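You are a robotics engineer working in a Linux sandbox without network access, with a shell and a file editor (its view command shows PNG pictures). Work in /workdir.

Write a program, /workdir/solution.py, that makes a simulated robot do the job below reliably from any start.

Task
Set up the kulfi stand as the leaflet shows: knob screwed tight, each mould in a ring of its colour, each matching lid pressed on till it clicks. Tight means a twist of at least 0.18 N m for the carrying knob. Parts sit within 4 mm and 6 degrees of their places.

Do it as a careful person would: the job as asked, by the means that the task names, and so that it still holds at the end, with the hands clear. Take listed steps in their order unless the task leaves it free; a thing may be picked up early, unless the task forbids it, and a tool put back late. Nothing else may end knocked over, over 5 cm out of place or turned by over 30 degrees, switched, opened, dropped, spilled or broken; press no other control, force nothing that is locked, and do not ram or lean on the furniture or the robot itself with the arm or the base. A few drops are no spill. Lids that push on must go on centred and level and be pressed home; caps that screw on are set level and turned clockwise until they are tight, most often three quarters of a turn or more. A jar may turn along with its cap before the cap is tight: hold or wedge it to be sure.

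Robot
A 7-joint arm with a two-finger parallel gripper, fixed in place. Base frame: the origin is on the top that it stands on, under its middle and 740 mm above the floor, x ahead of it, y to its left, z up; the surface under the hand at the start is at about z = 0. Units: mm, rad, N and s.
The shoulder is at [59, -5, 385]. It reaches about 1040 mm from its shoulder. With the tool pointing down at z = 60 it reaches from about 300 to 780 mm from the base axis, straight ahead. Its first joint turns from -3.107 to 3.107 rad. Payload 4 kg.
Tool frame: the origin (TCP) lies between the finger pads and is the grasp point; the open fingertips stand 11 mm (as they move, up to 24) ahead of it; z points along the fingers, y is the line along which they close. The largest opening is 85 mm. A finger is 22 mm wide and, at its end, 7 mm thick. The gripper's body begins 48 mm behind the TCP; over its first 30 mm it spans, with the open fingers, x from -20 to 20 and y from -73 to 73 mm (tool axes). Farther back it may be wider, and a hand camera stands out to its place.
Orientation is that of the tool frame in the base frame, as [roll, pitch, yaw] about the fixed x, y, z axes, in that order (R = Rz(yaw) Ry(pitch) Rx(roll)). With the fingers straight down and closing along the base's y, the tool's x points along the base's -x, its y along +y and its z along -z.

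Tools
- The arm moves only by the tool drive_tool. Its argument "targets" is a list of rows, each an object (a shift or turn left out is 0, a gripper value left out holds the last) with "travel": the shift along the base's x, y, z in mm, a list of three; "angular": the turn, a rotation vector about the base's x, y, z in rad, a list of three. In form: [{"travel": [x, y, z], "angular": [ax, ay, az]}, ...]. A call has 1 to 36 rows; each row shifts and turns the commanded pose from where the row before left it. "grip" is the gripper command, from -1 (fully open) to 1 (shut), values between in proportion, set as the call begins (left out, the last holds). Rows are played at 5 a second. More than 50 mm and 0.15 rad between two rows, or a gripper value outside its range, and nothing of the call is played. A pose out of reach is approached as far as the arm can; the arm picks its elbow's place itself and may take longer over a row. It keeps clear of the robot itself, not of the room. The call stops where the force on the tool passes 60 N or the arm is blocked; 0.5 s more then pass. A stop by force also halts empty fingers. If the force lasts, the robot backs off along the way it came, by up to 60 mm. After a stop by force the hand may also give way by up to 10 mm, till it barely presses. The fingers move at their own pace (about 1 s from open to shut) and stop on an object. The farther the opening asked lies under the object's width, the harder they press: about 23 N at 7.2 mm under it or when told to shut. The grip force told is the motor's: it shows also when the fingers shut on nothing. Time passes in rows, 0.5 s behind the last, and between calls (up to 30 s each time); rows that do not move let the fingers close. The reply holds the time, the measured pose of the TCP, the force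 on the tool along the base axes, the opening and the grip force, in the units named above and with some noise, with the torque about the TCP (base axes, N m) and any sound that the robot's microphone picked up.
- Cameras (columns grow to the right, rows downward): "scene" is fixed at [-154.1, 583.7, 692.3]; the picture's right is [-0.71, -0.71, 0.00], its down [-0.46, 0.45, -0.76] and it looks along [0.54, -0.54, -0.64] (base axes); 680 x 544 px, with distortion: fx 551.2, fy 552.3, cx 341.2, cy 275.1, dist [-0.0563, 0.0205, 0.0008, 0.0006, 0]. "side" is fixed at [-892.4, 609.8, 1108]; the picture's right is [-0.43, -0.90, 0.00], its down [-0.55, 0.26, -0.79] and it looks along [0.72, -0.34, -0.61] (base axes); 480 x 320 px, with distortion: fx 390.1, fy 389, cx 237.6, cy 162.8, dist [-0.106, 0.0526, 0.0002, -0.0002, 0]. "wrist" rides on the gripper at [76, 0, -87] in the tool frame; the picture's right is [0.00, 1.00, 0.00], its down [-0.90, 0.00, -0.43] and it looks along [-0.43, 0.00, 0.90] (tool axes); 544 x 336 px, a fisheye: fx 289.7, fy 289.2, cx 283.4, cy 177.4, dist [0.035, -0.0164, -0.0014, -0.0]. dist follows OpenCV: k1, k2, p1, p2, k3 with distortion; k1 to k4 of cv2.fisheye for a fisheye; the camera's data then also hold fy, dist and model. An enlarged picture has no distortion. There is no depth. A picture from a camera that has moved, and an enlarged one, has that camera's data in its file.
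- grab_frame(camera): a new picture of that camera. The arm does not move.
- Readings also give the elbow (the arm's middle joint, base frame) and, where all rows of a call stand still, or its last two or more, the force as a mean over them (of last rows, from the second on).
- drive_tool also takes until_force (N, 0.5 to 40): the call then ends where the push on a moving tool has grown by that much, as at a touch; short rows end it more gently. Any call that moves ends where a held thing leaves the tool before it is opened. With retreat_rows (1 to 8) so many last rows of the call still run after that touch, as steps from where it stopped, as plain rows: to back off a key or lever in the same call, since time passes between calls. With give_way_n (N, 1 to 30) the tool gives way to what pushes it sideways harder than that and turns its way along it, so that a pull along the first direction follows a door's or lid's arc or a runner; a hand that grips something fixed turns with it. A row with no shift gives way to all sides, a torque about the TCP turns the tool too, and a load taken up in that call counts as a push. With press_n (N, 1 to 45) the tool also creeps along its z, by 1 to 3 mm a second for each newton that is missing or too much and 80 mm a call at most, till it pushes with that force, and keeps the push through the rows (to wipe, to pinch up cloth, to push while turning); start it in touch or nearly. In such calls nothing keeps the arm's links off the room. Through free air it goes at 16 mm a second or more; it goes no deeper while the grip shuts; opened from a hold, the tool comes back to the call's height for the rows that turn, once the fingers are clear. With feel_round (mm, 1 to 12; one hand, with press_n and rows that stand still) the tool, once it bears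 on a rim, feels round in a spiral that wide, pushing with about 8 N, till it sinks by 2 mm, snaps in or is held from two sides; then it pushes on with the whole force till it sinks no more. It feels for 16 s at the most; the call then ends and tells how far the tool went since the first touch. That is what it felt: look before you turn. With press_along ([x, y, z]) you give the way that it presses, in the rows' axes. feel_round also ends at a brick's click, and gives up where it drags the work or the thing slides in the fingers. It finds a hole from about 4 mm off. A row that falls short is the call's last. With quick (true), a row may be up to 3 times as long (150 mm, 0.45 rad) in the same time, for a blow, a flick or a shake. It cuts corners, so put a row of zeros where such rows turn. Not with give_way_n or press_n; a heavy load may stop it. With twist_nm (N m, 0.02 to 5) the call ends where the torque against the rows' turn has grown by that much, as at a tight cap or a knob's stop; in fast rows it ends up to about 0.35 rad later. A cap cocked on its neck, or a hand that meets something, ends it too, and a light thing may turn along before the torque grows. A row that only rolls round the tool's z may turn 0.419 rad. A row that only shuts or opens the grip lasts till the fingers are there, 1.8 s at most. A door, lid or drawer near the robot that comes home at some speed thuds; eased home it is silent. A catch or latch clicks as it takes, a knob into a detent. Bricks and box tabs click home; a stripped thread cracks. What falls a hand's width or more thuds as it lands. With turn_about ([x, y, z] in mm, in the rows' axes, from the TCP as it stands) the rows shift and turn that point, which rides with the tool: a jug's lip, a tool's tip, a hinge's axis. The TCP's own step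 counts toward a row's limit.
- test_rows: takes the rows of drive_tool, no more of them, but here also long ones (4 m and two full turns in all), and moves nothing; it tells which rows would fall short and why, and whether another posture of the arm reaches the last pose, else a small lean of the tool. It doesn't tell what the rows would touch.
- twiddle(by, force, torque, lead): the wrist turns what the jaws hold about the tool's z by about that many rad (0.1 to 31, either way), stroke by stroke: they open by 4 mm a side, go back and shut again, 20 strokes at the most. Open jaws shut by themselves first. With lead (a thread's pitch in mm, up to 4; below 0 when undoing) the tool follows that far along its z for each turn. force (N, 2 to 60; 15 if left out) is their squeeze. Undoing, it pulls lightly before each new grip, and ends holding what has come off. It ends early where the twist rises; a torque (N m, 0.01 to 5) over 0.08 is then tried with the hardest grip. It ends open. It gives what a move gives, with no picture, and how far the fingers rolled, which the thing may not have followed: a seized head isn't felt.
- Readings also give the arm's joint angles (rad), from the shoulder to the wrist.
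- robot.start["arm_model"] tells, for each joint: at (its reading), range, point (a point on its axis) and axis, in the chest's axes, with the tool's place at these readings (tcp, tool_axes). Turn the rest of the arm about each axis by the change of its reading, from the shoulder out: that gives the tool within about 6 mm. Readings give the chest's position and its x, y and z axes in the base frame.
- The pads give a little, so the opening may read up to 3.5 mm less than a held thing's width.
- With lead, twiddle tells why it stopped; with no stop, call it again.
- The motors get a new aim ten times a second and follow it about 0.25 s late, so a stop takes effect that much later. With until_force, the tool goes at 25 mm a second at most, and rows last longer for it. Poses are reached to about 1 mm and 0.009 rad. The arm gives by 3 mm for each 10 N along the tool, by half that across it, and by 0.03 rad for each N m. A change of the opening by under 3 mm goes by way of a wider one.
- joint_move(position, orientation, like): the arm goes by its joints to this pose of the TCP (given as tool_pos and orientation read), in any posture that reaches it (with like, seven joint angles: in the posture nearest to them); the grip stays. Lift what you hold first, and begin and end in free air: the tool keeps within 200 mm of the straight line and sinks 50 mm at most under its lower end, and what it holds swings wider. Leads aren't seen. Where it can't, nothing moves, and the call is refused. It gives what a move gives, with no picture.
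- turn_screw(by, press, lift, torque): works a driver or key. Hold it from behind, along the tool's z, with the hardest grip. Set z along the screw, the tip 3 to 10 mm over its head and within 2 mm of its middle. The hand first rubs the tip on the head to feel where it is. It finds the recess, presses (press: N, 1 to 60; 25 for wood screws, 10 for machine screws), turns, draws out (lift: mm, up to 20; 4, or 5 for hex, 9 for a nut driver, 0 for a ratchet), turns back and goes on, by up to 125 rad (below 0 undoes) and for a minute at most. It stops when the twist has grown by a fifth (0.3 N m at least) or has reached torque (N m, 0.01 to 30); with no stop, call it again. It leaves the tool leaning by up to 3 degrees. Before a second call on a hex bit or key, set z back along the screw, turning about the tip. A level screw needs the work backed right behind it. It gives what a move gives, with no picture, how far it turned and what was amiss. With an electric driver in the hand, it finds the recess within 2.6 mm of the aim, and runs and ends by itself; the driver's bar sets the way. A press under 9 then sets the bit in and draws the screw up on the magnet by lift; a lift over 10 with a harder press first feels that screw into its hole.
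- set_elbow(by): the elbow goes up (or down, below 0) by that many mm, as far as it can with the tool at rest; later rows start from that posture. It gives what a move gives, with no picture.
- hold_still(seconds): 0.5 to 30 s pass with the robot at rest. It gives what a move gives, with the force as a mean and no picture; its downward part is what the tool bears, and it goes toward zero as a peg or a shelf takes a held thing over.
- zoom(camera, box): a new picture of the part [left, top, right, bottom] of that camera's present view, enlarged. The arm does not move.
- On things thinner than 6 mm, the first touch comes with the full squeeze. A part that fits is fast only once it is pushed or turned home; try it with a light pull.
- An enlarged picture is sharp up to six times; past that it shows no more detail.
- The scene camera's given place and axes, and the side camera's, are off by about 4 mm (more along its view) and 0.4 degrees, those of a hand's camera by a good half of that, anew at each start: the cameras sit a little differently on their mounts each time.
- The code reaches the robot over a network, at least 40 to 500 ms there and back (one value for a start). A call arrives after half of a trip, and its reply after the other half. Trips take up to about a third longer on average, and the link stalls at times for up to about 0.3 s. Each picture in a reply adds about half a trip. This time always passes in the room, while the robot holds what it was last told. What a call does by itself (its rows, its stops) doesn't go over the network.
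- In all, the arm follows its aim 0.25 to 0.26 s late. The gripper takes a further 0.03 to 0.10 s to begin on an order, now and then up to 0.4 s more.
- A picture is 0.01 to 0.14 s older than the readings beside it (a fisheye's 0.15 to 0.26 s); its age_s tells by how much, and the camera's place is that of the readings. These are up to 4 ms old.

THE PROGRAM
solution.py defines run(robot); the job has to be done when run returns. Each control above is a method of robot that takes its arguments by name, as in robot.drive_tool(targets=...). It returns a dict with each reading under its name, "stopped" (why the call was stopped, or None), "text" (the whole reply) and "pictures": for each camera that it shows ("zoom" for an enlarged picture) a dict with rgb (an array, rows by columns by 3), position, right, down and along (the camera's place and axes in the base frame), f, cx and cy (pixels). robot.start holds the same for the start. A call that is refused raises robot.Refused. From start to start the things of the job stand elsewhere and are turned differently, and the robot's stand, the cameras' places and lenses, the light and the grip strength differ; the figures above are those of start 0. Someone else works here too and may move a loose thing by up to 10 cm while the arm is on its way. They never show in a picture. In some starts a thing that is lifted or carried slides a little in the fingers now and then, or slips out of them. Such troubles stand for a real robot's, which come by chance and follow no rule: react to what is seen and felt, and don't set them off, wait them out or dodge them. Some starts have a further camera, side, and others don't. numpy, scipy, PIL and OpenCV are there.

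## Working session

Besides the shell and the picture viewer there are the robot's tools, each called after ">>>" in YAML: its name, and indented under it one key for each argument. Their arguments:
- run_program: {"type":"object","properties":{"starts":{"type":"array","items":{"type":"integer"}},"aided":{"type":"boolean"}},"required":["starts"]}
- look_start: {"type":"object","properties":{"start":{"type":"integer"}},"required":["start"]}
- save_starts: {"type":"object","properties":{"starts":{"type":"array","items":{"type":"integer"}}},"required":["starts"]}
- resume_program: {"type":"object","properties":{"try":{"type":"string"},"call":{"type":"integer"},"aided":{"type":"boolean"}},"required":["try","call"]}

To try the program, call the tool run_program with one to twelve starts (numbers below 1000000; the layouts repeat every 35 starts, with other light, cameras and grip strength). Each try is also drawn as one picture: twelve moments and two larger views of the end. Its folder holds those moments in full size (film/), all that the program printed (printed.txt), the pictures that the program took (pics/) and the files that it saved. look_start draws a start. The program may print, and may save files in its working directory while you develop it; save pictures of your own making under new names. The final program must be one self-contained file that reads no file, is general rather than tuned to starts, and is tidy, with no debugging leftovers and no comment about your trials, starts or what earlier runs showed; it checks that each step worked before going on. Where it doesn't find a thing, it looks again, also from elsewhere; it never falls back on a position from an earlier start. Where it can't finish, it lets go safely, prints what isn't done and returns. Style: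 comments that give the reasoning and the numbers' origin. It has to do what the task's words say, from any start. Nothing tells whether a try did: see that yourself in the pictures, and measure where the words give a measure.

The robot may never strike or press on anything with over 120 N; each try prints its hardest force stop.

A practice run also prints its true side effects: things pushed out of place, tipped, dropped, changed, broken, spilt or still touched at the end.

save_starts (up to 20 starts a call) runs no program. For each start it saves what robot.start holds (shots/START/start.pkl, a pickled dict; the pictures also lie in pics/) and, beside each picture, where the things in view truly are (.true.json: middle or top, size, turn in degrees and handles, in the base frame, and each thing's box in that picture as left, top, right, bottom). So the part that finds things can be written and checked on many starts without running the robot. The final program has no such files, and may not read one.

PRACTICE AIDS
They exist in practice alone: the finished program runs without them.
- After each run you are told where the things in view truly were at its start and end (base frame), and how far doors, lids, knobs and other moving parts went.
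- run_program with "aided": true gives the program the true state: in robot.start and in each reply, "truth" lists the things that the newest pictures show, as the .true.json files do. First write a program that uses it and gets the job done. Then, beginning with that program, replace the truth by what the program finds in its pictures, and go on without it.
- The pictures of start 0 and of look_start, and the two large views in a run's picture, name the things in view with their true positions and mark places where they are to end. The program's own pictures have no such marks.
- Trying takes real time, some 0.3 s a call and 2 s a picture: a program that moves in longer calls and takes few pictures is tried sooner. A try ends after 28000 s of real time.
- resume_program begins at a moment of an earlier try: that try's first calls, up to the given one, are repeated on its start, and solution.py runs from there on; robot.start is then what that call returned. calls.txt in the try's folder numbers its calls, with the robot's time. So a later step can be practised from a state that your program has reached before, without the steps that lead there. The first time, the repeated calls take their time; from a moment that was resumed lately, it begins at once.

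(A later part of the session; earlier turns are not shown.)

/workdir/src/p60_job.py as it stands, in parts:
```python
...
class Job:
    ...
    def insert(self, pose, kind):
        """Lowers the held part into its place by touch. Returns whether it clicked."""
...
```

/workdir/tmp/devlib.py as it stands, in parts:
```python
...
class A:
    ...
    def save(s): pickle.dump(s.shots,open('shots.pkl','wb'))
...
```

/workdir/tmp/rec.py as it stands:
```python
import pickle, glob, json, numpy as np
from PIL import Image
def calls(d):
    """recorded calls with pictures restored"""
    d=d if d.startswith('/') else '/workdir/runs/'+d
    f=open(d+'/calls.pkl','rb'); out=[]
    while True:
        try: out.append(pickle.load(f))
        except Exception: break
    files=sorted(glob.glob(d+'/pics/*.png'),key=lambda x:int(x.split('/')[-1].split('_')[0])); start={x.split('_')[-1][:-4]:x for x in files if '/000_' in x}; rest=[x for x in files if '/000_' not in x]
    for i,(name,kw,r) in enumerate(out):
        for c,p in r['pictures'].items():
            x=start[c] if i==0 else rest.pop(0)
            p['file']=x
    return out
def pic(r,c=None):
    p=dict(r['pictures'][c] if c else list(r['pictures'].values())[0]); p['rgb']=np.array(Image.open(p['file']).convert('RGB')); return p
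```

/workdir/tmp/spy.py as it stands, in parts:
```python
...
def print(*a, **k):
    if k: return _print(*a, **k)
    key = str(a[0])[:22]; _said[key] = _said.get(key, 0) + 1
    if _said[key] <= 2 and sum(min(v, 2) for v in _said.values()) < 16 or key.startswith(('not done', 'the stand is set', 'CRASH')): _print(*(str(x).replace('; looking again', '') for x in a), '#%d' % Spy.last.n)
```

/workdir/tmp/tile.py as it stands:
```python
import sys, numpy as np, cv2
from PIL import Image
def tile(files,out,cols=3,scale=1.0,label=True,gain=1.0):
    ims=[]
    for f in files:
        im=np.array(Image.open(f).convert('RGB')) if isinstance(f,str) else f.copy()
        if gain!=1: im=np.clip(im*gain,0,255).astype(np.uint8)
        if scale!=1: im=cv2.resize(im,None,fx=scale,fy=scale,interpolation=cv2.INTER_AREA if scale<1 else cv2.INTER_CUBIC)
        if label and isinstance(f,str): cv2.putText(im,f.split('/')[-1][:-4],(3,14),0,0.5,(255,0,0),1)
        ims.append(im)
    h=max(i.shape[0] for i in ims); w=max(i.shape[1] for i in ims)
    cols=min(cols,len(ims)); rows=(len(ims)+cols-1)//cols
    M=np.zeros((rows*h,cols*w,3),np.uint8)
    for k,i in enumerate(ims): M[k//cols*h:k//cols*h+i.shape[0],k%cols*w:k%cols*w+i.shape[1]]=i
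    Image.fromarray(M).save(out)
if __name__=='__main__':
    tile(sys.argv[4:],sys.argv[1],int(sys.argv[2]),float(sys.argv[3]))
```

>>> run_program:
  starts: [43,48,51,57,67,69,36,39,41,45,46,50]
  aided: true

```text
start 43: the program ran to its end; ended at 675 s after 380 calls; force stops 0; side effects: none; picture: runs/034_start43/film.png
truly, at the start (base frame, mm): kulfi stand middle [396.0, -50.0, 44.0], turned -45.0 degrees; spacer tube middle [373.0, 207.0, 18.0], turned -120.0 degrees; ring rack middle [234.0, 119.0, 15.0], turned -37.0 degrees; kulfi mould middle [554.0, -95.0, 40.0], turned -76.0 degrees; kulfi mould middle [331.0, -191.0, 40.0], turned 24.0 degrees; kulfi mould middle [673.0, -42.0, 40.0], turned 117.0 degrees; kulfi mould middle [806.0, -95.0, 40.0], turned 103.0 degrees; kulfi mould middle [493.0, -252.0, 40.0], turned 89.0 degrees; kulfi mould middle [536.0, -21.0, 40.0], turned 47.0 degrees; carrying knob middle [423.0, 125.0, 29.0], turned 103.0 degrees; mould lid middle [360.0, -261.0, 7.0], turned -30.0 degrees; mould lid middle [418.0, -373.0, 7.0], turned -26.0 degrees; mould lid middle [682.0, -161.0, 7.0], turned -114.0 degrees; mould lid middle [588.0, -334.0, 7.0], turned 106.0 degrees; mould lid middle [469.0, -176.0, 7.0], turned -59.0 degrees; mould lid middle [606.0, -4.0, 7.0], turned -119.0 degrees
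truly, at the end (base frame, mm): kulfi stand middle [393.0, -52.0, 44.0], turned -46.0 degrees; spacer tube middle [392.0, -52.0, 25.0], turned -120.0 degrees; ring rack middle [393.0, -52.0, 58.0], turned -46.0 degrees; kulfi mould middle [350.0, -7.0, 47.0], turned -21.0 degrees; kulfi mould middle [452.0, -36.0, 47.0], turned 9.0 degrees; kulfi mould middle [409.0, 8.0, 47.0], turned 175.0 degrees; kulfi mould middle [436.0, -96.0, 47.0], turned 66.0 degrees; kulfi mould middle [333.0, -67.0, 47.0], turned -179.0 degrees; kulfi mould middle [376.0, -111.0, 47.0], turned 45.0 degrees; carrying knob middle [392.0, -51.0, 101.0], turned 90.0 degrees; mould lid middle [350.0, -7.0, 84.0], turned 10.0 degrees; mould lid middle [452.0, -36.0, 84.0], turned 68.0 degrees; mould lid middle [409.0, 8.0, 84.0], turned -121.0 degrees; mould lid middle [436.0, -96.0, 84.0], turned 6.0 degrees; mould lid middle [333.0, -67.0, 84.0], turned -95.0 degrees; mould lid middle [376.0, -111.0, 84.0], turned -108.0 degrees
the stand is set up #380

start 48: the program ran to its end; ended at 772 s after 418 calls; force stops 0; side effects: none; picture: runs/034_start48/film.png
truly, at the start (base frame, mm): kulfi stand middle [345.0, -69.0, 44.0], turned -35.0 degrees; spacer tube middle [154.0, -141.0, 18.0], turned 170.0 degrees; ring rack middle [248.0, 175.0, 15.0], turned 16.0 degrees; kulfi mould middle [810.0, -44.0, 40.0], turned 114.0 degrees; kulfi mould middle [374.0, -453.0, 40.0], turned 165.0 degrees; kulfi mould middle [450.0, 94.0, 40.0], turned 140.0 degrees; kulfi mould middle [204.0, -252.0, 40.0], turned -36.0 degrees; kulfi mould middle [571.0, -58.0, 40.0], turned -112.0 degrees; kulfi mould middle [617.0, -112.0, 40.0], turned -28.0 degrees; carrying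 knob middle [537.0, -163.0, 29.0], turned -158.0 degrees; mould lid middle [717.0, -51.0, 7.0], turned -40.0 degrees; mould lid middle [539.0, -256.0, 7.0], turned -78.0 degrees; mould lid middle [644.0, -212.0, 7.0], turned 169.0 degrees; mould lid middle [469.0, -377.0, 7.0], turned -59.0 degrees; mould lid middle [418.0, -205.0, 7.0], turned -36.0 degrees; mould lid middle [316.0, -290.0, 7.0], turned -112.0 degrees
truly, at the end (base frame, mm): kulfi stand middle [345.0, -69.0, 44.0], turned -35.0 degrees; spacer tube middle [345.0, -69.0, 25.0], turned 167.0 degrees; ring rack middle [344.0, -68.0, 58.0], turned 25.0 degrees; kulfi mould middle [400.0, -42.0, 47.0], turned 167.0 degrees; kulfi mould middle [339.0, -130.0, 47.0], turned -143.0 degrees; kulfi mould middle [395.0, -103.0, 47.0], turned 155.0 degrees; kulfi mould middle [288.0, -93.0, 47.0], turned -51.0 degrees; kulfi mould middle [351.0, -6.0, 47.0], turned -114.0 degrees; kulfi mould middle [293.0, -33.0, 47.0], turned -93.0 degrees; carrying knob middle [345.0, -68.0, 101.0], turned -163.0 degrees; mould lid middle [400.0, -42.0, 84.0], turned -74.0 degrees; mould lid middle [339.0, -130.0, 84.0], turned -103.0 degrees; mould lid middle [293.0, -33.0, 84.0], turned -65.0 degrees; mould lid middle [288.0, -93.0, 84.0], turned -53.0 degrees; mould lid middle [351.0, -6.0, 84.0], turned -39.0 degrees; mould lid middle [395.0, -103.0, 84.0], turned -81.0 degrees
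the black knob is not where it was #66
the stand is set up #418

start 51: the program ran to its end; ended at 641 s after 361 calls; force stops 0; side effects: none; picture: runs/034_start51/film.png
truly, at the start (base frame, mm): kulfi stand middle [475.0, -37.0, 44.0], turned -44.0 degrees; spacer tube middle [467.0, 122.0, 18.0], turned -49.0 degrees; ring rack middle [276.0, 106.0, 15.0], turned -16.0 degrees; kulfi mould middle [628.0, -9.0, 40.0], turned 136.0 degrees; kulfi mould middle [362.0, -214.0, 40.0], turned -38.0 degrees; kulfi mould middle [778.0, 26.0, 40.0], turned 41.0 degrees; kulfi mould middle [838.0, -87.0, 40.0], turned -82.0 degrees; kulfi mould middle [729.0, -33.0, 40.0], turned -87.0 degrees; kulfi mould middle [657.0, -89.0, 40.0], turned 89.0 degrees; carrying knob middle [577.0, 37.0, 29.0], turned -46.0 degrees; mould lid middle [482.0, -235.0, 7.0], turned -152.0 degrees; mould lid middle [412.0, -323.0, 7.0], turned -82.0 degrees; mould lid middle [583.0, -262.0, 7.0], turned -14.0 degrees; mould lid middle [682.0, -294.0, 7.0], turned 61.0 degrees; mould lid middle [558.0, -168.0, 7.0], turned -31.0 degrees; mould lid middle [736.0, -157.0, 7.0], turned -142.0 degrees
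truly, at the end (base frame, mm): kulfi stand middle [471.0, -38.0, 44.0], turned -44.0 degrees; spacer tube middle [472.0, -38.0, 25.0], turned -45.0 degrees; ring rack middle [471.0, -38.0, 58.0], turned -44.0 degrees; kulfi mould middle [515.0, -80.0, 47.0], turned 174.0 degrees; kulfi mould middle [411.0, -55.0, 47.0], turned -87.0 degrees; kulfi mould middle [457.0, -97.0, 47.0], turned 56.0 degrees; kulfi mould middle [426.0, 5.0, 47.0], turned -97.0 degrees; kulfi mould middle [530.0, -21.0, 47.0], turned -88.0 degrees; kulfi mould middle [486.0, 21.0, 47.0], turned 85.0 degrees; carrying knob middle [471.0, -38.0, 101.0], turned -61.0 degrees; mould lid middle [426.0, 5.0, 84.0], turned -107.0 degrees; mould lid middle [530.0, -21.0, 84.0], turned -141.0 degrees; mould lid middle [457.0, -97.0, 84.0], turned -16.0 degrees; mould lid middle [515.0, -80.0, 84.0], turned -29.0 degrees; mould lid middle [411.0, -55.0, 84.0], turned -66.0 degrees; mould lid middle [486.0, 21.0, 84.0], turned -171.0 degrees
the stand is set up #361

start 57: the program ran to its end; ended at 729 s after 392 calls; force stops 0; side effects: none; picture: runs/034_start57/film.png
truly, at the start (base frame, mm): kulfi stand middle [502.0, -85.0, 44.0], turned -45.0 degrees; spacer tube middle [846.0, -151.0, 18.0], turned 24.0 degrees; ring rack middle [368.0, 121.0, 15.0], turned 74.0 degrees; kulfi mould middle [644.0, -174.0, 40.0], turned 115.0 degrees; kulfi mould middle [709.0, -115.0, 40.0], turned -37.0 degrees; kulfi mould middle [586.0, 64.0, 40.0], turned 37.0 degrees; kulfi mould middle [790.0, -95.0, 40.0], turned -166.0 degrees; kulfi mould middle [918.0, -125.0, 40.0], turned -83.0 degrees; kulfi mould middle [668.0, 1.0, 40.0], turned -145.0 degrees; carrying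 knob middle [667.0, -271.0, 29.0], turned 17.0 degrees; mould lid middle [825.0, -220.0, 7.0], turned -126.0 degrees; mould lid middle [392.0, -219.0, 7.0], turned 15.0 degrees; mould lid middle [494.0, -394.0, 7.0], turned -48.0 degrees; mould lid middle [585.0, -248.0, 7.0], turned -134.0 degrees; mould lid middle [551.0, -313.0, 7.0], turned -17.0 degrees; mould lid middle [687.0, -349.0, 7.0], turned 131.0 degrees
truly, at the end (base frame, mm): kulfi stand middle [500.0, -89.0, 44.0], turned -50.0 degrees; spacer tube middle [500.0, -89.0, 25.0], turned 18.0 degrees; ring rack middle [500.0, -89.0, 58.0], turned 70.0 degrees; kulfi mould middle [521.0, -32.0, 47.0], turned 113.0 degrees; kulfi mould middle [539.0, -136.0, 47.0], turned -95.0 degrees; kulfi mould middle [439.0, -100.0, 47.0], turned 23.0 degrees; kulfi mould middle [478.0, -148.0, 47.0], turned -148.0 degrees; kulfi mould middle [459.0, -42.0, 47.0], turned -148.0 degrees; kulfi mould middle [561.0, -79.0, 47.0], turned -27.0 degrees; carrying knob middle [500.0, -89.0, 101.0], turned 124.0 degrees; mould lid middle [478.0, -148.0, 84.0], turned 59.0 degrees; mould lid middle [539.0, -136.0, 84.0], turned 18.0 degrees; mould lid middle [439.0, -100.0, 84.0], turned -57.0 degrees; mould lid middle [521.0, -32.0, 84.0], turned -128.0 degrees; mould lid middle [459.0, -42.0, 84.0], turned 26.0 degrees; mould lid middle [561.0, -79.0, 84.0], turned 99.0 degrees
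the black knob did not go home #72
the black knob did not go home #80
the pink lid is not between the fingers #341
the stand is set up #392

start 67: the program ran to its end; ended at 719 s after 390 calls; force stops 0; side effects: none; picture: runs/034_start67/film.png
truly, at the start (base frame, mm): kulfi stand middle [311.0, -92.0, 44.0], turned -35.0 degrees; spacer tube middle [710.0, -89.0, 18.0], turned 14.0 degrees; ring rack middle [228.0, 229.0, 15.0], turned 53.0 degrees; kulfi mould middle [777.0, 55.0, 40.0], turned 134.0 degrees; kulfi mould middle [635.0, -129.0, 40.0], turned -90.0 degrees; kulfi mould middle [392.0, 57.0, 40.0], turned -22.0 degrees; kulfi mould middle [476.0, 52.0, 40.0], turned -48.0 degrees; kulfi mould middle [761.0, -163.0, 40.0], turned -30.0 degrees; kulfi mould middle [515.0, -12.0, 40.0], turned 12.0 degrees; carrying knob middle [433.0, 112.0, 29.0], turned -33.0 degrees; mould lid middle [516.0, -161.0, 7.0], turned -3.0 degrees; mould lid middle [398.0, -420.0, 7.0], turned 112.0 degrees; mould lid middle [601.0, 4.0, 7.0], turned -140.0 degrees; mould lid middle [417.0, -233.0, 7.0], turned -105.0 degrees; mould lid middle [537.0, -336.0, 7.0], turned -158.0 degrees; mould lid middle [614.0, -256.0, 7.0], turned -66.0 degrees
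truly, at the end (base frame, mm): kulfi stand middle [313.0, -91.0, 44.0], turned -37.0 degrees; spacer tube middle [312.0, -91.0, 25.0], turned 11.0 degrees; ring rack middle [312.0, -92.0, 58.0], turned 83.0 degrees; kulfi mould middle [320.0, -29.0, 47.0], turned 15.0 degrees; kulfi mould middle [363.0, -128.0, 47.0], turned -98.0 degrees; kulfi mould middle [370.0, -68.0, 47.0], turned -59.0 degrees; kulfi mould middle [305.0, -153.0, 47.0], turned -51.0 degrees; kulfi mould middle [263.0, -53.0, 47.0], turned 148.0 degrees; kulfi mould middle [255.0, -115.0, 47.0], turned -54.0 degrees; carrying knob middle [313.0, -91.0, 101.0], turned -49.0 degrees; mould lid middle [320.0, -29.0, 84.0], turned -5.0 degrees; mould lid middle [363.0, -128.0, 84.0], turned 74.0 degrees; mould lid middle [370.0, -68.0, 84.0], turned 154.0 degrees; mould lid middle [305.0, -153.0, 84.0], turned -104.0 degrees; mould lid middle [263.0, -53.0, 84.0], turned 125.0 degrees; mould lid middle [255.0, -115.0, 84.0], turned -125.0 degrees
the stand is set up #390

start 69: the program ran to its end; ended at 703 s after 401 calls; force stops 0; side effects: none; picture: runs/034_start69/film.png
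truly, at the start (base frame, mm): kulfi stand middle [293.0, -263.0, 44.0], turned -91.0 degrees; spacer tube middle [449.0, -213.0, 18.0], turned 58.0 degrees; ring rack middle [295.0, -3.0, 15.0], turned -56.0 degrees; kulfi mould middle [377.0, -572.0, 40.0], turned -145.0 degrees; kulfi mould middle [339.0, -483.0, 40.0], turned -18.0 degrees; kulfi mould middle [201.0, -517.0, 40.0], turned -69.0 degrees; kulfi mould middle [471.0, -321.0, 40.0], turned -158.0 degrees; kulfi mould middle [449.0, -531.0, 40.0], turned -39.0 degrees; kulfi mould middle [321.0, -405.0, 40.0], turned 176.0 degrees; carrying knob middle [215.0, -421.0, 29.0], turned -81.0 degrees; mould lid middle [40.0, -339.0, 7.0], turned -71.0 degrees; mould lid middle [115.0, -449.0, 7.0], turned 66.0 degrees; mould lid middle [270.0, -488.0, 7.0], turned -84.0 degrees; mould lid middle [296.0, -598.0, 7.0], turned 25.0 degrees; mould lid middle [558.0, -466.0, 7.0], turned -126.0 degrees; mould lid middle [85.0, -231.0, 7.0], turned 166.0 degrees
truly, at the end (base frame, mm): kulfi stand middle [362.0, -285.0, 44.0], turned -87.0 degrees; spacer tube middle [363.0, -284.0, 25.0], turned 58.0 degrees; ring rack middle [363.0, -285.0, 58.0], turned -28.0 degrees; kulfi mould middle [418.0, -312.0, 47.0], turned 152.0 degrees; kulfi mould middle [415.0, -251.0, 47.0], turned -16.0 degrees; kulfi mould middle [360.0, -223.0, 47.0], turned -43.0 degrees; kulfi mould middle [308.0, -256.0, 47.0], turned -158.0 degrees; kulfi mould middle [310.0, -319.0, 47.0], turned -37.0 degrees; kulfi mould middle [365.0, -347.0, 47.0], turned -160.0 degrees; carrying knob middle [362.0, -285.0, 101.0], turned -102.0 degrees; mould lid middle [418.0, -312.0, 84.0], turned -102.0 degrees; mould lid middle [415.0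, -251.0, 84.0], turned 137.0 degrees; mould lid middle [360.0, -223.0, 84.0], turned -62.0 degrees; mould lid middle [308.0, -256.0, 84.0], turned -44.0 degrees; mould lid middle [310.0, -319.0, 84.0], turned -128.0 degrees; mould lid middle [365.0, -347.0, 84.0], turned -173.0 degrees
the stand is set up #401

start 36: the program ran to its end; ended at 1265 s after 773 calls; force stops 0; side effects: none; picture: runs/034_start36/film.png
truly, at the start (base frame, mm): kulfi stand middle [425.0, -35.0, 44.0], turned -46.0 degrees; spacer tube middle [734.0, 12.0, 18.0], turned 118.0 degrees; ring rack middle [263.0, 133.0, 15.0], turned -51.0 degrees; kulfi mould middle [482.0, -166.0, 40.0], turned 171.0 degrees; kulfi mould middle [731.0, -177.0, 40.0], turned -54.0 degrees; kulfi mould middle [800.0, -7.0, 40.0], turned 175.0 degrees; kulfi mould middle [319.0, -126.0, 40.0], turned -59.0 degrees; kulfi mould middle [517.0, 95.0, 40.0], turned 35.0 degrees; kulfi mould middle [703.0, -80.0, 40.0], turned 56.0 degrees; carrying knob middle [443.0, 218.0, 29.0], turned -150.0 degrees; mould lid middle [632.0, -182.0, 7.0], turned -103.0 degrees; mould lid middle [572.0, -257.0, 7.0], turned 136.0 degrees; mould lid middle [375.0, -233.0, 7.0], turned -102.0 degrees; mould lid middle [467.0, -286.0, 7.0], turned -131.0 degrees; mould lid middle [607.0, -86.0, 7.0], turned 46.0 degrees; mould lid middle [683.0, -248.0, 7.0], turned 76.0 degrees
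truly, at the end (base frame, mm): kulfi stand middle [425.0, -35.0, 44.0], turned -46.0 degrees; spacer tube middle [734.0, 12.0, 18.0], turned 118.0 degrees; ring rack middle [263.0, 133.0, 15.0], turned -51.0 degrees; kulfi mould middle [482.0, -166.0, 40.0], turned 171.0 degrees; kulfi mould middle [731.0, -177.0, 40.0], turned -54.0 degrees; kulfi mould middle [800.0, -7.0, 40.0], turned 175.0 degrees; kulfi mould middle [319.0, -126.0, 40.0], turned -59.0 degrees; kulfi mould middle [517.0, 95.0, 40.0], turned 35.0 degrees; kulfi mould middle [703.0, -80.0, 40.0], turned 56.0 degrees; carrying knob middle [443.0, 218.0, 29.0], turned -150.0 degrees; mould lid middle [632.0, -182.0, 7.0], turned -103.0 degrees; mould lid middle [572.0, -257.0, 7.0], turned 136.0 degrees; mould lid middle [375.0, -233.0, 7.0], turned -102.0 degrees; mould lid middle [467.0, -286.0, 7.0], turned -131.0 degrees; mould lid middle [607.0, -86.0, 7.0], turned 46.0 degrees; mould lid middle [683.0, -248.0, 7.0], turned 76.0 degrees
the stand is not to be seen #19
the stand is not to be seen #38
not done: spacer, rack, knob, mould, mould, mould, mould, mould, mould, lid, lid, lid, lid, lid, lid, tightening the knob #773

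start 39: the program ran to its end; ended at 665 s after 378 calls; force stops 0; side effects: none; picture: runs/034_start39/film.png
truly, at the start (base frame, mm): kulfi stand middle [432.0, -156.0, 44.0], turned -45.0 degrees; spacer tube middle [561.0, -208.0, 18.0], turned 72.0 degrees; ring rack middle [294.0, 25.0, 15.0], turned -43.0 degrees; kulfi mould middle [738.0, -338.0, 40.0], turned 67.0 degrees; kulfi mould middle [487.0, -15.0, 40.0], turned 26.0 degrees; kulfi mould middle [606.0, -278.0, 40.0], turned 67.0 degrees; kulfi mould middle [369.0, -409.0, 40.0], turned 126.0 degrees; kulfi mould middle [674.0, -209.0, 40.0], turned 2.0 degrees; kulfi mould middle [720.0, -142.0, 40.0], turned -139.0 degrees; carrying knob middle [383.0, 105.0, 29.0], turned 149.0 degrees; mould lid middle [324.0, -265.0, 7.0], turned 34.0 degrees; mould lid middle [487.0, -348.0, 7.0], turned -90.0 degrees; mould lid middle [638.0, -375.0, 7.0], turned -161.0 degrees; mould lid middle [549.0, -431.0, 7.0], turned 147.0 degrees; mould lid middle [518.0, -252.0, 7.0], turned 70.0 degrees; mould lid middle [800.0, -220.0, 7.0], turned 6.0 degrees
truly, at the end (base frame, mm): kulfi stand middle [433.0, -156.0, 44.0], turned -46.0 degrees; spacer tube middle [433.0, -155.0, 25.0], turned 70.0 degrees; ring rack middle [433.0, -156.0, 58.0], turned -46.0 degrees; kulfi mould middle [390.0, -111.0, 47.0], turned 52.0 degrees; kulfi mould middle [374.0, -171.0, 47.0], turned 22.0 degrees; kulfi mould middle [449.0, -96.0, 47.0], turned 65.0 degrees; kulfi mould middle [475.0, -200.0, 47.0], turned 74.0 degrees; kulfi mould middle [493.0, -140.0, 47.0], turned 115.0 degrees; kulfi mould middle [415.0, -217.0, 47.0], turned -144.0 degrees; carrying knob middle [433.0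, -156.0, 101.0], turned 130.0 degrees; mould lid middle [475.0, -200.0, 84.0], turned 45.0 degrees; mould lid middle [374.0, -171.0, 84.0], turned -132.0 degrees; mould lid middle [415.0, -217.0, 84.0], turned 171.0 degrees; mould lid middle [390.0, -111.0, 84.0], turned -174.0 degrees; mould lid middle [493.0, -140.0, 84.0], turned 110.0 degrees; mould lid middle [449.0, -96.0, 84.0], turned -111.0 degrees
the stand is set up #378

start 41: the program ran to its end; ended at 773 s after 411 calls; force stops 0; side effects: none; picture: runs/034_start41/film.png
truly, at the start (base frame, mm): kulfi stand middle [391.0, -97.0, 44.0], turned 138.0 degrees; spacer tube middle [589.0, -142.0, 18.0], turned -118.0 degrees; ring rack middle [280.0, 111.0, 15.0], turned -10.0 degrees; kulfi mould middle [738.0, -197.0, 40.0], turned -19.0 degrees; kulfi mould middle [757.0, -75.0, 40.0], turned 18.0 degrees; kulfi mould middle [680.0, -46.0, 40.0], turned -137.0 degrees; kulfi mould middle [491.0, -345.0, 40.0], turned 127.0 degrees; kulfi mould middle [618.0, -83.0, 40.0], turned 139.0 degrees; kulfi mould middle [678.0, -141.0, 40.0], turned 65.0 degrees; carrying knob middle [504.0, 33.0, 29.0], turned 97.0 degrees; mould lid middle [440.0, -255.0, 7.0], turned -80.0 degrees; mould lid middle [313.0, -267.0, 7.0], turned -30.0 degrees; mould lid middle [617.0, -290.0, 7.0], turned -117.0 degrees; mould lid middle [559.0, -376.0, 7.0], turned 165.0 degrees; mould lid middle [410.0, -334.0, 7.0], turned 129.0 degrees; mould lid middle [535.0, -216.0, 7.0], turned -97.0 degrees
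truly, at the end (base frame, mm): kulfi stand middle [391.0, -97.0, 44.0], turned 138.0 degrees; spacer tube middle [392.0, -97.0, 25.0], turned -119.0 degrees; ring rack middle [392.0, -97.0, 58.0], turned 19.0 degrees; kulfi mould middle [333.0, -117.0, 47.0], turned -54.0 degrees; kulfi mould middle [404.0, -36.0, 47.0], turned 18.0 degrees; kulfi mould middle [438.0, -138.0, 47.0], turned -118.0 degrees; kulfi mould middle [450.0, -78.0, 47.0], turned 94.0 degrees; kulfi mould middle [380.0, -157.0, 47.0], turned 135.0 degrees; kulfi mould middle [345.0, -56.0, 47.0], turned 5.0 degrees; carrying knob middle [392.0, -97.0, 101.0], turned 18.0 degrees; mould lid middle [450.0, -78.0, 84.0], turned -80.0 degrees; mould lid middle [404.0, -36.0, 84.0], turned -27.0 degrees; mould lid middle [345.0, -56.0, 84.0], turned -34.0 degrees; mould lid middle [333.0, -117.0, 84.0], turned 52.0 degrees; mould lid middle [380.0, -157.0, 84.0], turned 103.0 degrees; mould lid middle [438.0, -138.0, 84.0], turned -54.0 degrees
the black knob is not between the fingers #67
the black knob is not where it was #72
the stand is set up #411

start 45: the program ran to its end; ended at 615 s after 155 calls; force stops 0; side effects: none; picture: runs/034_start45/film.png
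truly, at the start (base frame, mm): kulfi stand middle [217.0, 184.0, 44.0], turned -1.0 degrees; spacer tube middle [374.0, 323.0, 18.0], turned -38.0 degrees; ring rack middle [-9.0, 262.0, 15.0], turned 0.0 degrees; kulfi mould middle [541.0, 164.0, 40.0], turned -156.0 degrees; kulfi mould middle [366.0, 196.0, 40.0], turned -155.0 degrees; kulfi mould middle [470.0, 441.0, 40.0], turned 179.0 degrees; kulfi mould middle [406.0, 396.0, 40.0], turned 57.0 degrees; kulfi mould middle [537.0, 496.0, 40.0], turned 101.0 degrees; kulfi mould middle [467.0, 221.0, 40.0], turned -60.0 degrees; carrying knob middle [22.0, 383.0, 29.0], turned 174.0 degrees; mould lid middle [489.0, 322.0, 7.0], turned 87.0 degrees; mould lid middle [241.0, 356.0, 7.0], turned 98.0 degrees; mould lid middle [378.0, 117.0, 7.0], turned 22.0 degrees; mould lid middle [490.0, -50.0, 7.0], turned 115.0 degrees; mould lid middle [302.0, 51.0, 7.0], turned -174.0 degrees; mould lid middle [465.0, 73.0, 7.0], turned -4.0 degrees
truly, at the end (base frame, mm): kulfi stand middle [217.0, 184.0, 44.0], turned -1.0 degrees; spacer tube middle [216.0, 183.0, 25.0], turned -64.0 degrees; ring rack middle [254.0, 207.0, 42.0], turned -116.0 degrees; kulfi mould middle [541.0, 164.0, 40.0], turned -156.0 degrees; kulfi mould middle [366.0, 196.0, 40.0], turned -155.0 degrees; kulfi mould middle [470.0, 441.0, 40.0], turned 179.0 degrees; kulfi mould middle [406.0, 396.0, 40.0], turned 57.0 degrees; kulfi mould middle [537.0, 496.0, 40.0], turned 101.0 degrees; kulfi mould middle [467.0, 221.0, 40.0], turned -60.0 degrees; carrying knob middle [22.0, 383.0, 29.0], turned 174.0 degrees; mould lid middle [489.0, 322.0, 7.0], turned 87.0 degrees; mould lid middle [241.0, 356.0, 7.0], turned 98.0 degrees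; mould lid middle [378.0, 117.0, 7.0], turned 22.0 degrees; mould lid middle [490.0, -50.0, 7.0], turned 115.0 degrees; mould lid middle [302.0, 51.0, 7.0], turned -174.0 degrees; mould lid middle [465.0, 73.0, 7.0], turned -4.0 degrees
the rack is not to be made out in the hand #55
the rack is not to be made out in the hand #58
there is no room to set the rack down #62
there is no room to set the rack down #72
not done: rack, knob, mould, mould, mould, mould, mould, mould, lid, lid, lid, lid, lid, lid, tightening the knob #155

start 46: the program ran to its end; ended at 625 s after 363 calls; force stops 0; side effects: none; picture: runs/034_start46/film.png
truly, at the start (base frame, mm): kulfi stand middle [443.0, -78.0, 44.0], turned -47.0 degrees; spacer tube middle [624.0, -107.0, 18.0], turned 83.0 degrees; ring rack middle [286.0, 105.0, 15.0], turned -40.0 degrees; kulfi mould middle [822.0, -126.0, 40.0], turned 79.0 degrees; kulfi mould middle [606.0, -186.0, 40.0], turned -138.0 degrees; kulfi mould middle [792.0, -37.0, 40.0], turned 0.0 degrees; kulfi mould middle [712.0, -296.0, 40.0], turned -34.0 degrees; kulfi mould middle [869.0, -62.0, 40.0], turned -169.0 degrees; kulfi mould middle [690.0, -40.0, 40.0], turned -119.0 degrees; carrying knob middle [533.0, 10.0, 29.0], turned 25.0 degrees; mould lid middle [518.0, -244.0, 7.0], turned -23.0 degrees; mould lid middle [709.0, -194.0, 7.0], turned -139.0 degrees; mould lid middle [425.0, -323.0, 7.0], turned 145.0 degrees; mould lid middle [725.0, -114.0, 7.0], turned -143.0 degrees; mould lid middle [799.0, -212.0, 7.0], turned -95.0 degrees; mould lid middle [507.0, -390.0, 7.0], turned -69.0 degrees
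truly, at the end (base frame, mm): kulfi stand middle [443.0, -78.0, 44.0], turned -47.0 degrees; spacer tube middle [442.0, -77.0, 25.0], turned 81.0 degrees; ring rack middle [443.0, -77.0, 58.0], turned -48.0 degrees; kulfi mould middle [484.0, -123.0, 47.0], turned -70.0 degrees; kulfi mould middle [381.0, -90.0, 47.0], turned 172.0 degrees; kulfi mould middle [425.0, -136.0, 47.0], turned -48.0 degrees; kulfi mould middle [402.0, -32.0, 47.0], turned -52.0 degrees; kulfi mould middle [504.0, -65.0, 47.0], turned 180.0 degrees; kulfi mould middle [462.0, -18.0, 47.0], turned -119.0 degrees; carrying knob middle [443.0, -78.0, 101.0], turned 12.0 degrees; mould lid middle [402.0, -31.0, 84.0], turned 8.0 degrees; mould lid middle [504.0, -65.0, 84.0], turned -132.0 degrees; mould lid middle [425.0, -136.0, 84.0], turned 144.0 degrees; mould lid middle [484.0, -123.0, 84.0], turned -82.0 degrees; mould lid middle [381.0, -90.0, 84.0], turned 32.0 degrees; mould lid middle [462.0, -18.0, 84.0], turned -37.0 degrees
the stand is set up #363

start 50: the program ran to its end; ended at 829 s after 476 calls; force stops 0; side effects: none; picture: runs/034_start50/film.png
truly, at the start (base frame, mm): kulfi stand middle [363.0, 302.0, 44.0], turned 2.0 degrees; spacer tube middle [521.0, 536.0, 18.0], turned -82.0 degrees; ring rack middle [120.0, 287.0, 15.0], turned 9.0 degrees; kulfi mould middle [601.0, 72.0, 40.0], turned -9.0 degrees; kulfi mould middle [656.0, 374.0, 40.0], turned 11.0 degrees; kulfi mould middle [629.0, 511.0, 40.0], turned 47.0 degrees; kulfi mould middle [487.0, 464.0, 40.0], turned -39.0 degrees; kulfi mould middle [651.0, 582.0, 40.0], turned 116.0 degrees; kulfi mould middle [521.0, 589.0, 40.0], turned 79.0 degrees; carrying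 knob middle [398.0, 446.0, 29.0], turned 70.0 degrees; mould lid middle [264.0, 172.0, 7.0], turned 176.0 degrees; mould lid middle [588.0, 269.0, 7.0], turned -124.0 degrees; mould lid middle [682.0, 147.0, 7.0], turned 166.0 degrees; mould lid middle [506.0, 63.0, 7.0], turned 115.0 degrees; mould lid middle [511.0, 319.0, 7.0], turned -22.0 degrees; mould lid middle [518.0, 167.0, 7.0], turned 102.0 degrees
truly, at the end (base frame, mm): kulfi stand middle [365.0, 302.0, 44.0], turned 2.0 degrees; spacer tube middle [364.0, 301.0, 25.0], turned -79.0 degrees; ring rack middle [364.0, 302.0, 58.0], turned 2.0 degrees; kulfi mould middle [425.0, 304.0, 47.0], turned -59.0 degrees; kulfi mould middle [335.0, 247.0, 47.0], turned -45.0 degrees; kulfi mould middle [332.0, 354.0, 47.0], turned 73.0 degrees; kulfi mould middle [302.0, 300.0, 47.0], turned -46.0 degrees; kulfi mould middle [393.0, 356.0, 47.0], turned -77.0 degrees; kulfi mould middle [396.0, 249.0, 47.0], turned -135.0 degrees; carrying knob middle [364.0, 302.0, 101.0], turned 53.0 degrees; mould lid middle [302.0, 300.0, 84.0], turned 135.0 degrees; mould lid middle [335.0, 247.0, 84.0], turned 35.0 degrees; mould lid middle [396.0, 249.0, 84.0], turned 167.0 degrees; mould lid middle [425.0, 304.0, 84.0], turned 99.0 degrees; mould lid middle [393.0, 356.0, 84.0], turned -117.0 degrees; mould lid middle [332.0, 354.0, 84.0], turned 8.0 degrees
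the green mould did not go home #165
the pink mould did not go home #281
the pink mould did not go home #317
stopped in row 8: the held thing left the tool; the commanded pose is now the measured one #401
the yellow lid was dropped #402
the green lid is not between the fingers #440
the stand is set up #476
```

```bash
cd /workdir; grep -vE "^#" runs/034_start36/log.txt | head -24 | cut -c1-200; echo; cat tmp/lg.sh; sh tmp/lg.sh 034_start45 42 75 210
```

```text
   leaflet? [544 204   0] 44.2 1.89 -> [543.76 205.16   0.  ] 43.7 print 0.0290
   leaflet? [424 476   0] -14.6 1.24 -> [422.36 472.83   0.  ] -14.3 print 0.0020
   leaflet? [ 128 -280    0] -134.7 1.23 -> [ 126.38 -282.47    0.  ] -135.1 print 0.0002
   leaflet? [ 184 -572    0] 136.0 1.15 -> [ 183.02 -570.26    0.  ] 135.0 print 0.0002
   leaflet? [516 392   0] 11.4 1.05 -> [513.83 396.67   0.  ] 10.8 print 0.0090
   stand [428.78 -38.75   0.  ] 13.8 0.37 truth [3.8, -3.8, -0.5, -0.2]
TROUBLE the stand is not to be seen
   leaflet? [540 204   0] 42.4 1.77 -> [544.87 203.92   0.  ] 43.8 print 0.0314
   leaflet? [ 136 -284    0] -135.0 1.41 -> [ 141.14 -280.56    0.  ] -135.0 print 0.0000
   leaflet? [532 496   0] -46.6 1.32 -> [532.78 493.89   0.  ] -46.5 print 0.0032
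   leaflet? [ 244 -388    0] -136.7 1.28 -> [ 244.17 -383.94    0.  ] -135.1 print -0.0002
   leaflet? [ 220 -544    0] 136.4 1.26 -> [ 219.82 -544.99    0.  ] 134.7 print -0.0006
   stand [427.23 -39.2    0.  ] 13.7 0.30 truth [2.2, -4.2, -0.5, -0.3]
TROUBLE the stand is not to be seen
   leaflet? [544 204   0] 43.5 1.97 -> [544.45 204.38   0.  ] 43.7 print 0.0288
   leaflet? [484 552   0] -22.8 1.32 -> [486.99 551.35   0.  ] -23.8 print 0.0018
   leaflet? [ 128 -280    0] -135.1 1.16 -> [ 125.76 -282.38    0.  ] -135.1 print 0.0002
   leaflet? [ 184 -572    0] 135.2 1.14 -> [ 182.93 -570.6     0.  ] 134.8 print 0.0001
   leaflet? [420 448   0] -14.0 1.10 -> [419.15 443.59   0.  ] -12.3 print 0.0022
   stand [428.69 -38.67   0.  ] 13.6 0.36 truth [3.7, -3.7, -0.5, -0.4]
TROUBLE the stand is not to be seen
   leaflet? [540 208   0] 41.3 1.69 -> [539.37 209.75   0.  ] 43.8 print 0.0323
   leaflet? [ 136 -280    0] -134.9 1.41 -> [ 139.33 -278.5     0.  ] -135.1 print 0.0000
   leaflet? [ 236 -380    0] -135.7 1.33 -> [ 238.97 -378.63    0.  ] -135.2 print -0.0002

#!/bin/bash
# lg.sh run from to [width]: compact log between call numbers
awk -v a=$2 -v b=$3 '/^#[0-9]+ /{n=substr($1,2)+0} n>=a&&n<=b' /workdir/runs/$1/log.txt | grep -v recognise | sed -e 's/drive_tool //' -e "s/{'camera': 'wrist'.*//" -e "s/'turn_about': \[[^]]*\], //" -e "s/\('grip': -\?[01]\.[0-9][0-9]\)[0-9]*/\1/" -e "s/'d': \[0.0, 0.0, 0.0\]//" -e "s/'//g" -e "s/ q \[[^]]*\]//" -e "s/; the commanded pose is now the measured one//" | cut -c1-${4:-200}
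#42 {grip: 0.24, n: 1, } t 84.5 [217.0, 183.9, 49.5] F [-0.5, 0.3, 0.8] Mz -0.04 w 31.6  
#43 {n: 6, d: [0.0, 0.0, 112.5]} t 86.3 [218.2, 184.9, 162.6] F [-1.0, 0.0, 0.8] Mz -0.01 w 31.6  
#44 zoom 
   stand [216.1  184.17   0.  ] -0.9 0.94 truth [-0.9, 0.2, -0.5, 0.1]
   fitted white spacer [ 0.4  -0.05  0.63] [0. 0.] 0.93 err [-0.5, 1.1, 0.6]
   done white spacer clicked False truth ([-0.5, 1.1, 0.6], {centre: [217.0, 183.0, 25.0], yaw: -63.0, tilt: 0, foot_top_z: [7.0, 43.0]})
#45 {grip: -0.03, n: 1, } t 87.8 [218.3, 184.8, 162.3] F [0.1, -0.3, 0.8] Mz -0.01 w 43.3  
pick rack [ -9.49 262.54   0.  ] merit 25.8 [ -9.25 264.32  34.9    1.44  -0.12   0.  ]
#46 {n: 9, d: [-227.5, 79.5, -37.3]} t 90.4 [-10.7, 263.9, 125.5] F [0.5, 0.1, -0.1] Mz 0.02 w 43.3  
#47 grab_frame 
   seen rack [ -9.97 263.48   0.  ] shift 1.1 err [-1.0, 1.5, 0.0, -0.2]
#48 {until_force: 6, n: 5, d: [1.0, 1.4, -71.4]} t 94.9 [-8.0, 264.0, 53.7] F [-0.9, -0.3, -0.9] Mz 0.01 w 43.3  
#49 {n: 1, d: [-1.2, 0.9, 0.3]} t 95.8 [-10.5, 265.8, 54.1] F [-0.5, 0.5, -0.1] Mz -0.03 w 43.3  
#50 {until_force: 6, n: 1, d: [0.8, -0.5, -19.2]} t 97.2 [-9.9, 265.8, 34.1] F [0.0, 1.0, -0.2] Mz 0.01 w 43.3  
#51 {grip: 1.0, n: 1, } t 98.6 [-9.5, 265.7, 34.5] F [0.2, 0.3, 1.2] Mz -0.02 w 25.9  
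#52 {n: 3, d: [0.0, 0.0, 18.0]} t 99.9 [-9.5, 266.0, 52.1] F [-1.0, -0.9, -0.5] Mz -0.01 w 25.9  
#53 {n: 5, d: [-56.6, 56.6, 0.0]} t 103.4 [-65.8, 322.7, 52.6] F [0.6, 0.1, -1.0] Mz 0.03 w 25.9  
place rack [216.1  184.17  43.  ] merit 19.8 [216.42 186.41  77.5    1.43  -0.12   0.  ]
#54 {n: 15, d: [282.2, -136.3, 85.9]} t 108.1 [214.7, 185.0, 138.6] F [0.3, -0.5, 0.1] Mz 0.01 w 25.9  
#55 zoom 
   held rack moved [ 7.47  0.   -2.18] axis [-0.33  0.08  0.1 ] 0.49 err [0.0, -7.9, -0.6, 6.0]
TROUBLE the rack is not to be made out in the hand
#56 {until_force: 10, n: 2, d: [0.0, 0.0, 41.4]} t 123.5 [215.4, 186.2, 181.0] F [-0.4, 0.7, -0.7] Mz -0.01 w 25.9  
place rack [216.1  184.17  43.  ] merit 18.9 [218.19 185.01  77.5    0.38  -0.12   0.  ]
#57 {n: 11, d: [2.8, -1.2, -42.5]} t 126.4 [219.1, 185.9, 138.1] F [-0.9, 0.8, 0.5] Mz -0.01 w 25.9  
#58 zoom 
   held rack moved [ 6.83  0.13 -2.21] axis [-0.34  0.09  0.11] 0.50 err [-6.8, -4.6, -0.1, 6.1]
TROUBLE the rack is not to be made out in the hand
#59 {until_force: 10, n: 2, d: [0.0, 0.0, 41.9]} t 140.9 [218.4, 185.7, 179.3] F [-0.3, 0.1, -0.7] Mz -0.03 w 25.9  
place rack [216.1  184.17  43.  ] merit 7.7 [218.19 185.01  77.5    0.38  -0.12   0.  ]
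#60 {n: 4, d: [-0.2, -0.7, -40.8]} t 142.4 [219.0, 183.8, 139.6] F [0.2, 0.5, -0.9] Mz 0.0 w 25.9  
#61 zoom 
   held rack moved [ 6.77  0.19 -1.85] axis [-0.3   0.05  0.09] 0.50 err [-6.7, -4.0, -0.6, 6.5]
TROUBLE the rack is not to be made out in the hand
#62 {until_force: 10, n: 2, d: [0.0, 0.0, 40.4]} t 157.1 [218.5, 185.0, 180.2] F [1.1, 0.4, 0.3] Mz 0.01 w 25.9  
TROUBLE there is no room to set the rack down
#63 {until_force: 10, n: 1, d: [0.0, 0.0, 1.0]} t 157.9 [218.4, 184.9, 180.7] F [0.0, -0.2, 0.1] Mz 0.02 w 25.9  
place rack [216.1  184.17  43.  ] merit 6.8 [216.42 186.41  77.5    1.43  -0.12   0.  ]
#64 {n: 11, d: [-2.0, 1.5, -42.2]} t 160.8 [216.3, 186.1, 137.8] F [-0.6, 0.1, -1.2] Mz 0.04 w 25.9  
#65 zoom 
   held rack moved [ 6.39  1.82 -1.66] axis [-0.29 -0.02  0.08] 0.51 err [-0.2, -8.3, -0.5, -11.8]
TROUBLE the rack is not to be made out in the hand
#66 {until_force: 10, n: 2, d: [0.0, 0.0, 42.2]} t 175.4 [217.6, 186.1, 179.4] F [0.1, 0.6, -0.8] Mz -0.01 w 25.9  
place rack [216.1  184.17  43.  ] merit -4.5 [216.42 186.41  77.5    1.43  -0.12   0.  ]
#67 {n: 4, d: [-1.2, 0.3, -40.9]} t 176.9 [214.7, 187.0, 139.2] F [1.3, 0.2, -0.9] Mz 0.02 w 25.9  
#68 zoom 
   held rack moved [ 7.57 -0.44 -2.32] axis [-0.35  0.08  0.11] 0.53 err [-0.4, -7.9, -0.9, 6.6]
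TROUBLE the rack is not to be made out in the hand
#69 {until_force: 10, n: 2, d: [0.0, 0.0, 40.8]} t 191.1 [215.5, 187.1, 181.3] F [0.0, 0.0, -1.2] Mz 0.01 w 25.9  
place rack [216.1  184.17  43.  ] merit -5.4 [218.19 185.01  77.5    0.38  -0.12   0.  ]
#70 {n: 11, d: [2.7, -2.1, -42.8]} t 194.0 [218.3, 184.2, 137.6] F [0.5, -0.8, -0.2] Mz 0.02 w 25.9  
#71 zoom 
   held rack moved [ 5.84  0.29 -1.28] axis [-0.23 -0.04  0.06] 0.44 err [-7.7, -2.5, -0.8, -8.5]
TROUBLE the rack is not to be made out in the hand
#72 {until_force: 10, n: 2, d: [0.0, 0.0, 42.4]} t 209.0 [217.4, 184.5, 180.1] F [-0.6, 1.3, 0.2] Mz 0.04 w 25.9  
TROUBLE there is no room to set the rack down
#73 {until_force: 10, n: 1, d: [0.0, 0.0, 1.0]} t 209.8 [218.2, 184.0, 181.0] F [0.6, -1.0, -0.4] Mz 0.0 w 25.9  
place rack [216.1  184.17  43.  ] merit -16.6 [218.19 185.01  77.5    0.38  -0.12   0.  ]
#74 {n: 4, d: [-0.0, 1.0, -42.5]} t 211.3 [218.0, 184.6, 137.9] F [-0.3, 0.0, -0.6] Mz 0.02 w 25.9  
#75 zoom 
   held rack moved [ 4.25  2.27 -0.77] axis [-0.15  0.07  0.03] 0.43 err [-6.9, -6.7, -0.6, 6.3]
TROUBLE the rack is not to be made out in the hand
```

```bash
cd /workdir/tmp; python3 - <<'EOF'
import sys; sys.path.insert(0,'/workdir/tmp')
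from lib import *
from PIL import Image
C=calls('034_start45')
for n in (47,55,58):
    print(n,[ {k:v for k,v in t.items() if k in('centre','yaw','tilt')} for t in C[n][2]['truth'] if t['name']=='ring rack'])
ims=[pic(C[n][2])['rgb'] for n in (47,55)]
C=calls('034_start36'); Z=[i for i,c in enumerate(C[:20]) if c[0]=='grab_frame']; print(Z)
ims+=[pic(C[n][2])['rgb'] for n in (Z[2],Z[6])]
ims=[cv2.resize(im,(640,int(640*im.shape[0]/im.shape[1]))) for im in ims]; ims=[np.pad(im,((0,max(0,480-im.shape[0])),(0,0),(0,0)))[:480] for im in ims]
Image.fromarray(np.vstack([np.hstack(ims[:2]),np.hstack(ims[2:])[:400]])).save('v.png')
EOF
```

```text
47 [{'centre': [-9.0, 262.0, 15.0], 'yaw': 0.0, 'tilt': 0}]
55 [{'centre': [216.0, 193.0, 120.0], 'yaw': -55.0, 'tilt': 16}]
58 [{'centre': [226.0, 189.0, 119.0], 'yaw': -115.0, 'tilt': 16}]
[2, 4, 6, 8, 10, 13, 15, 17, 19]
```

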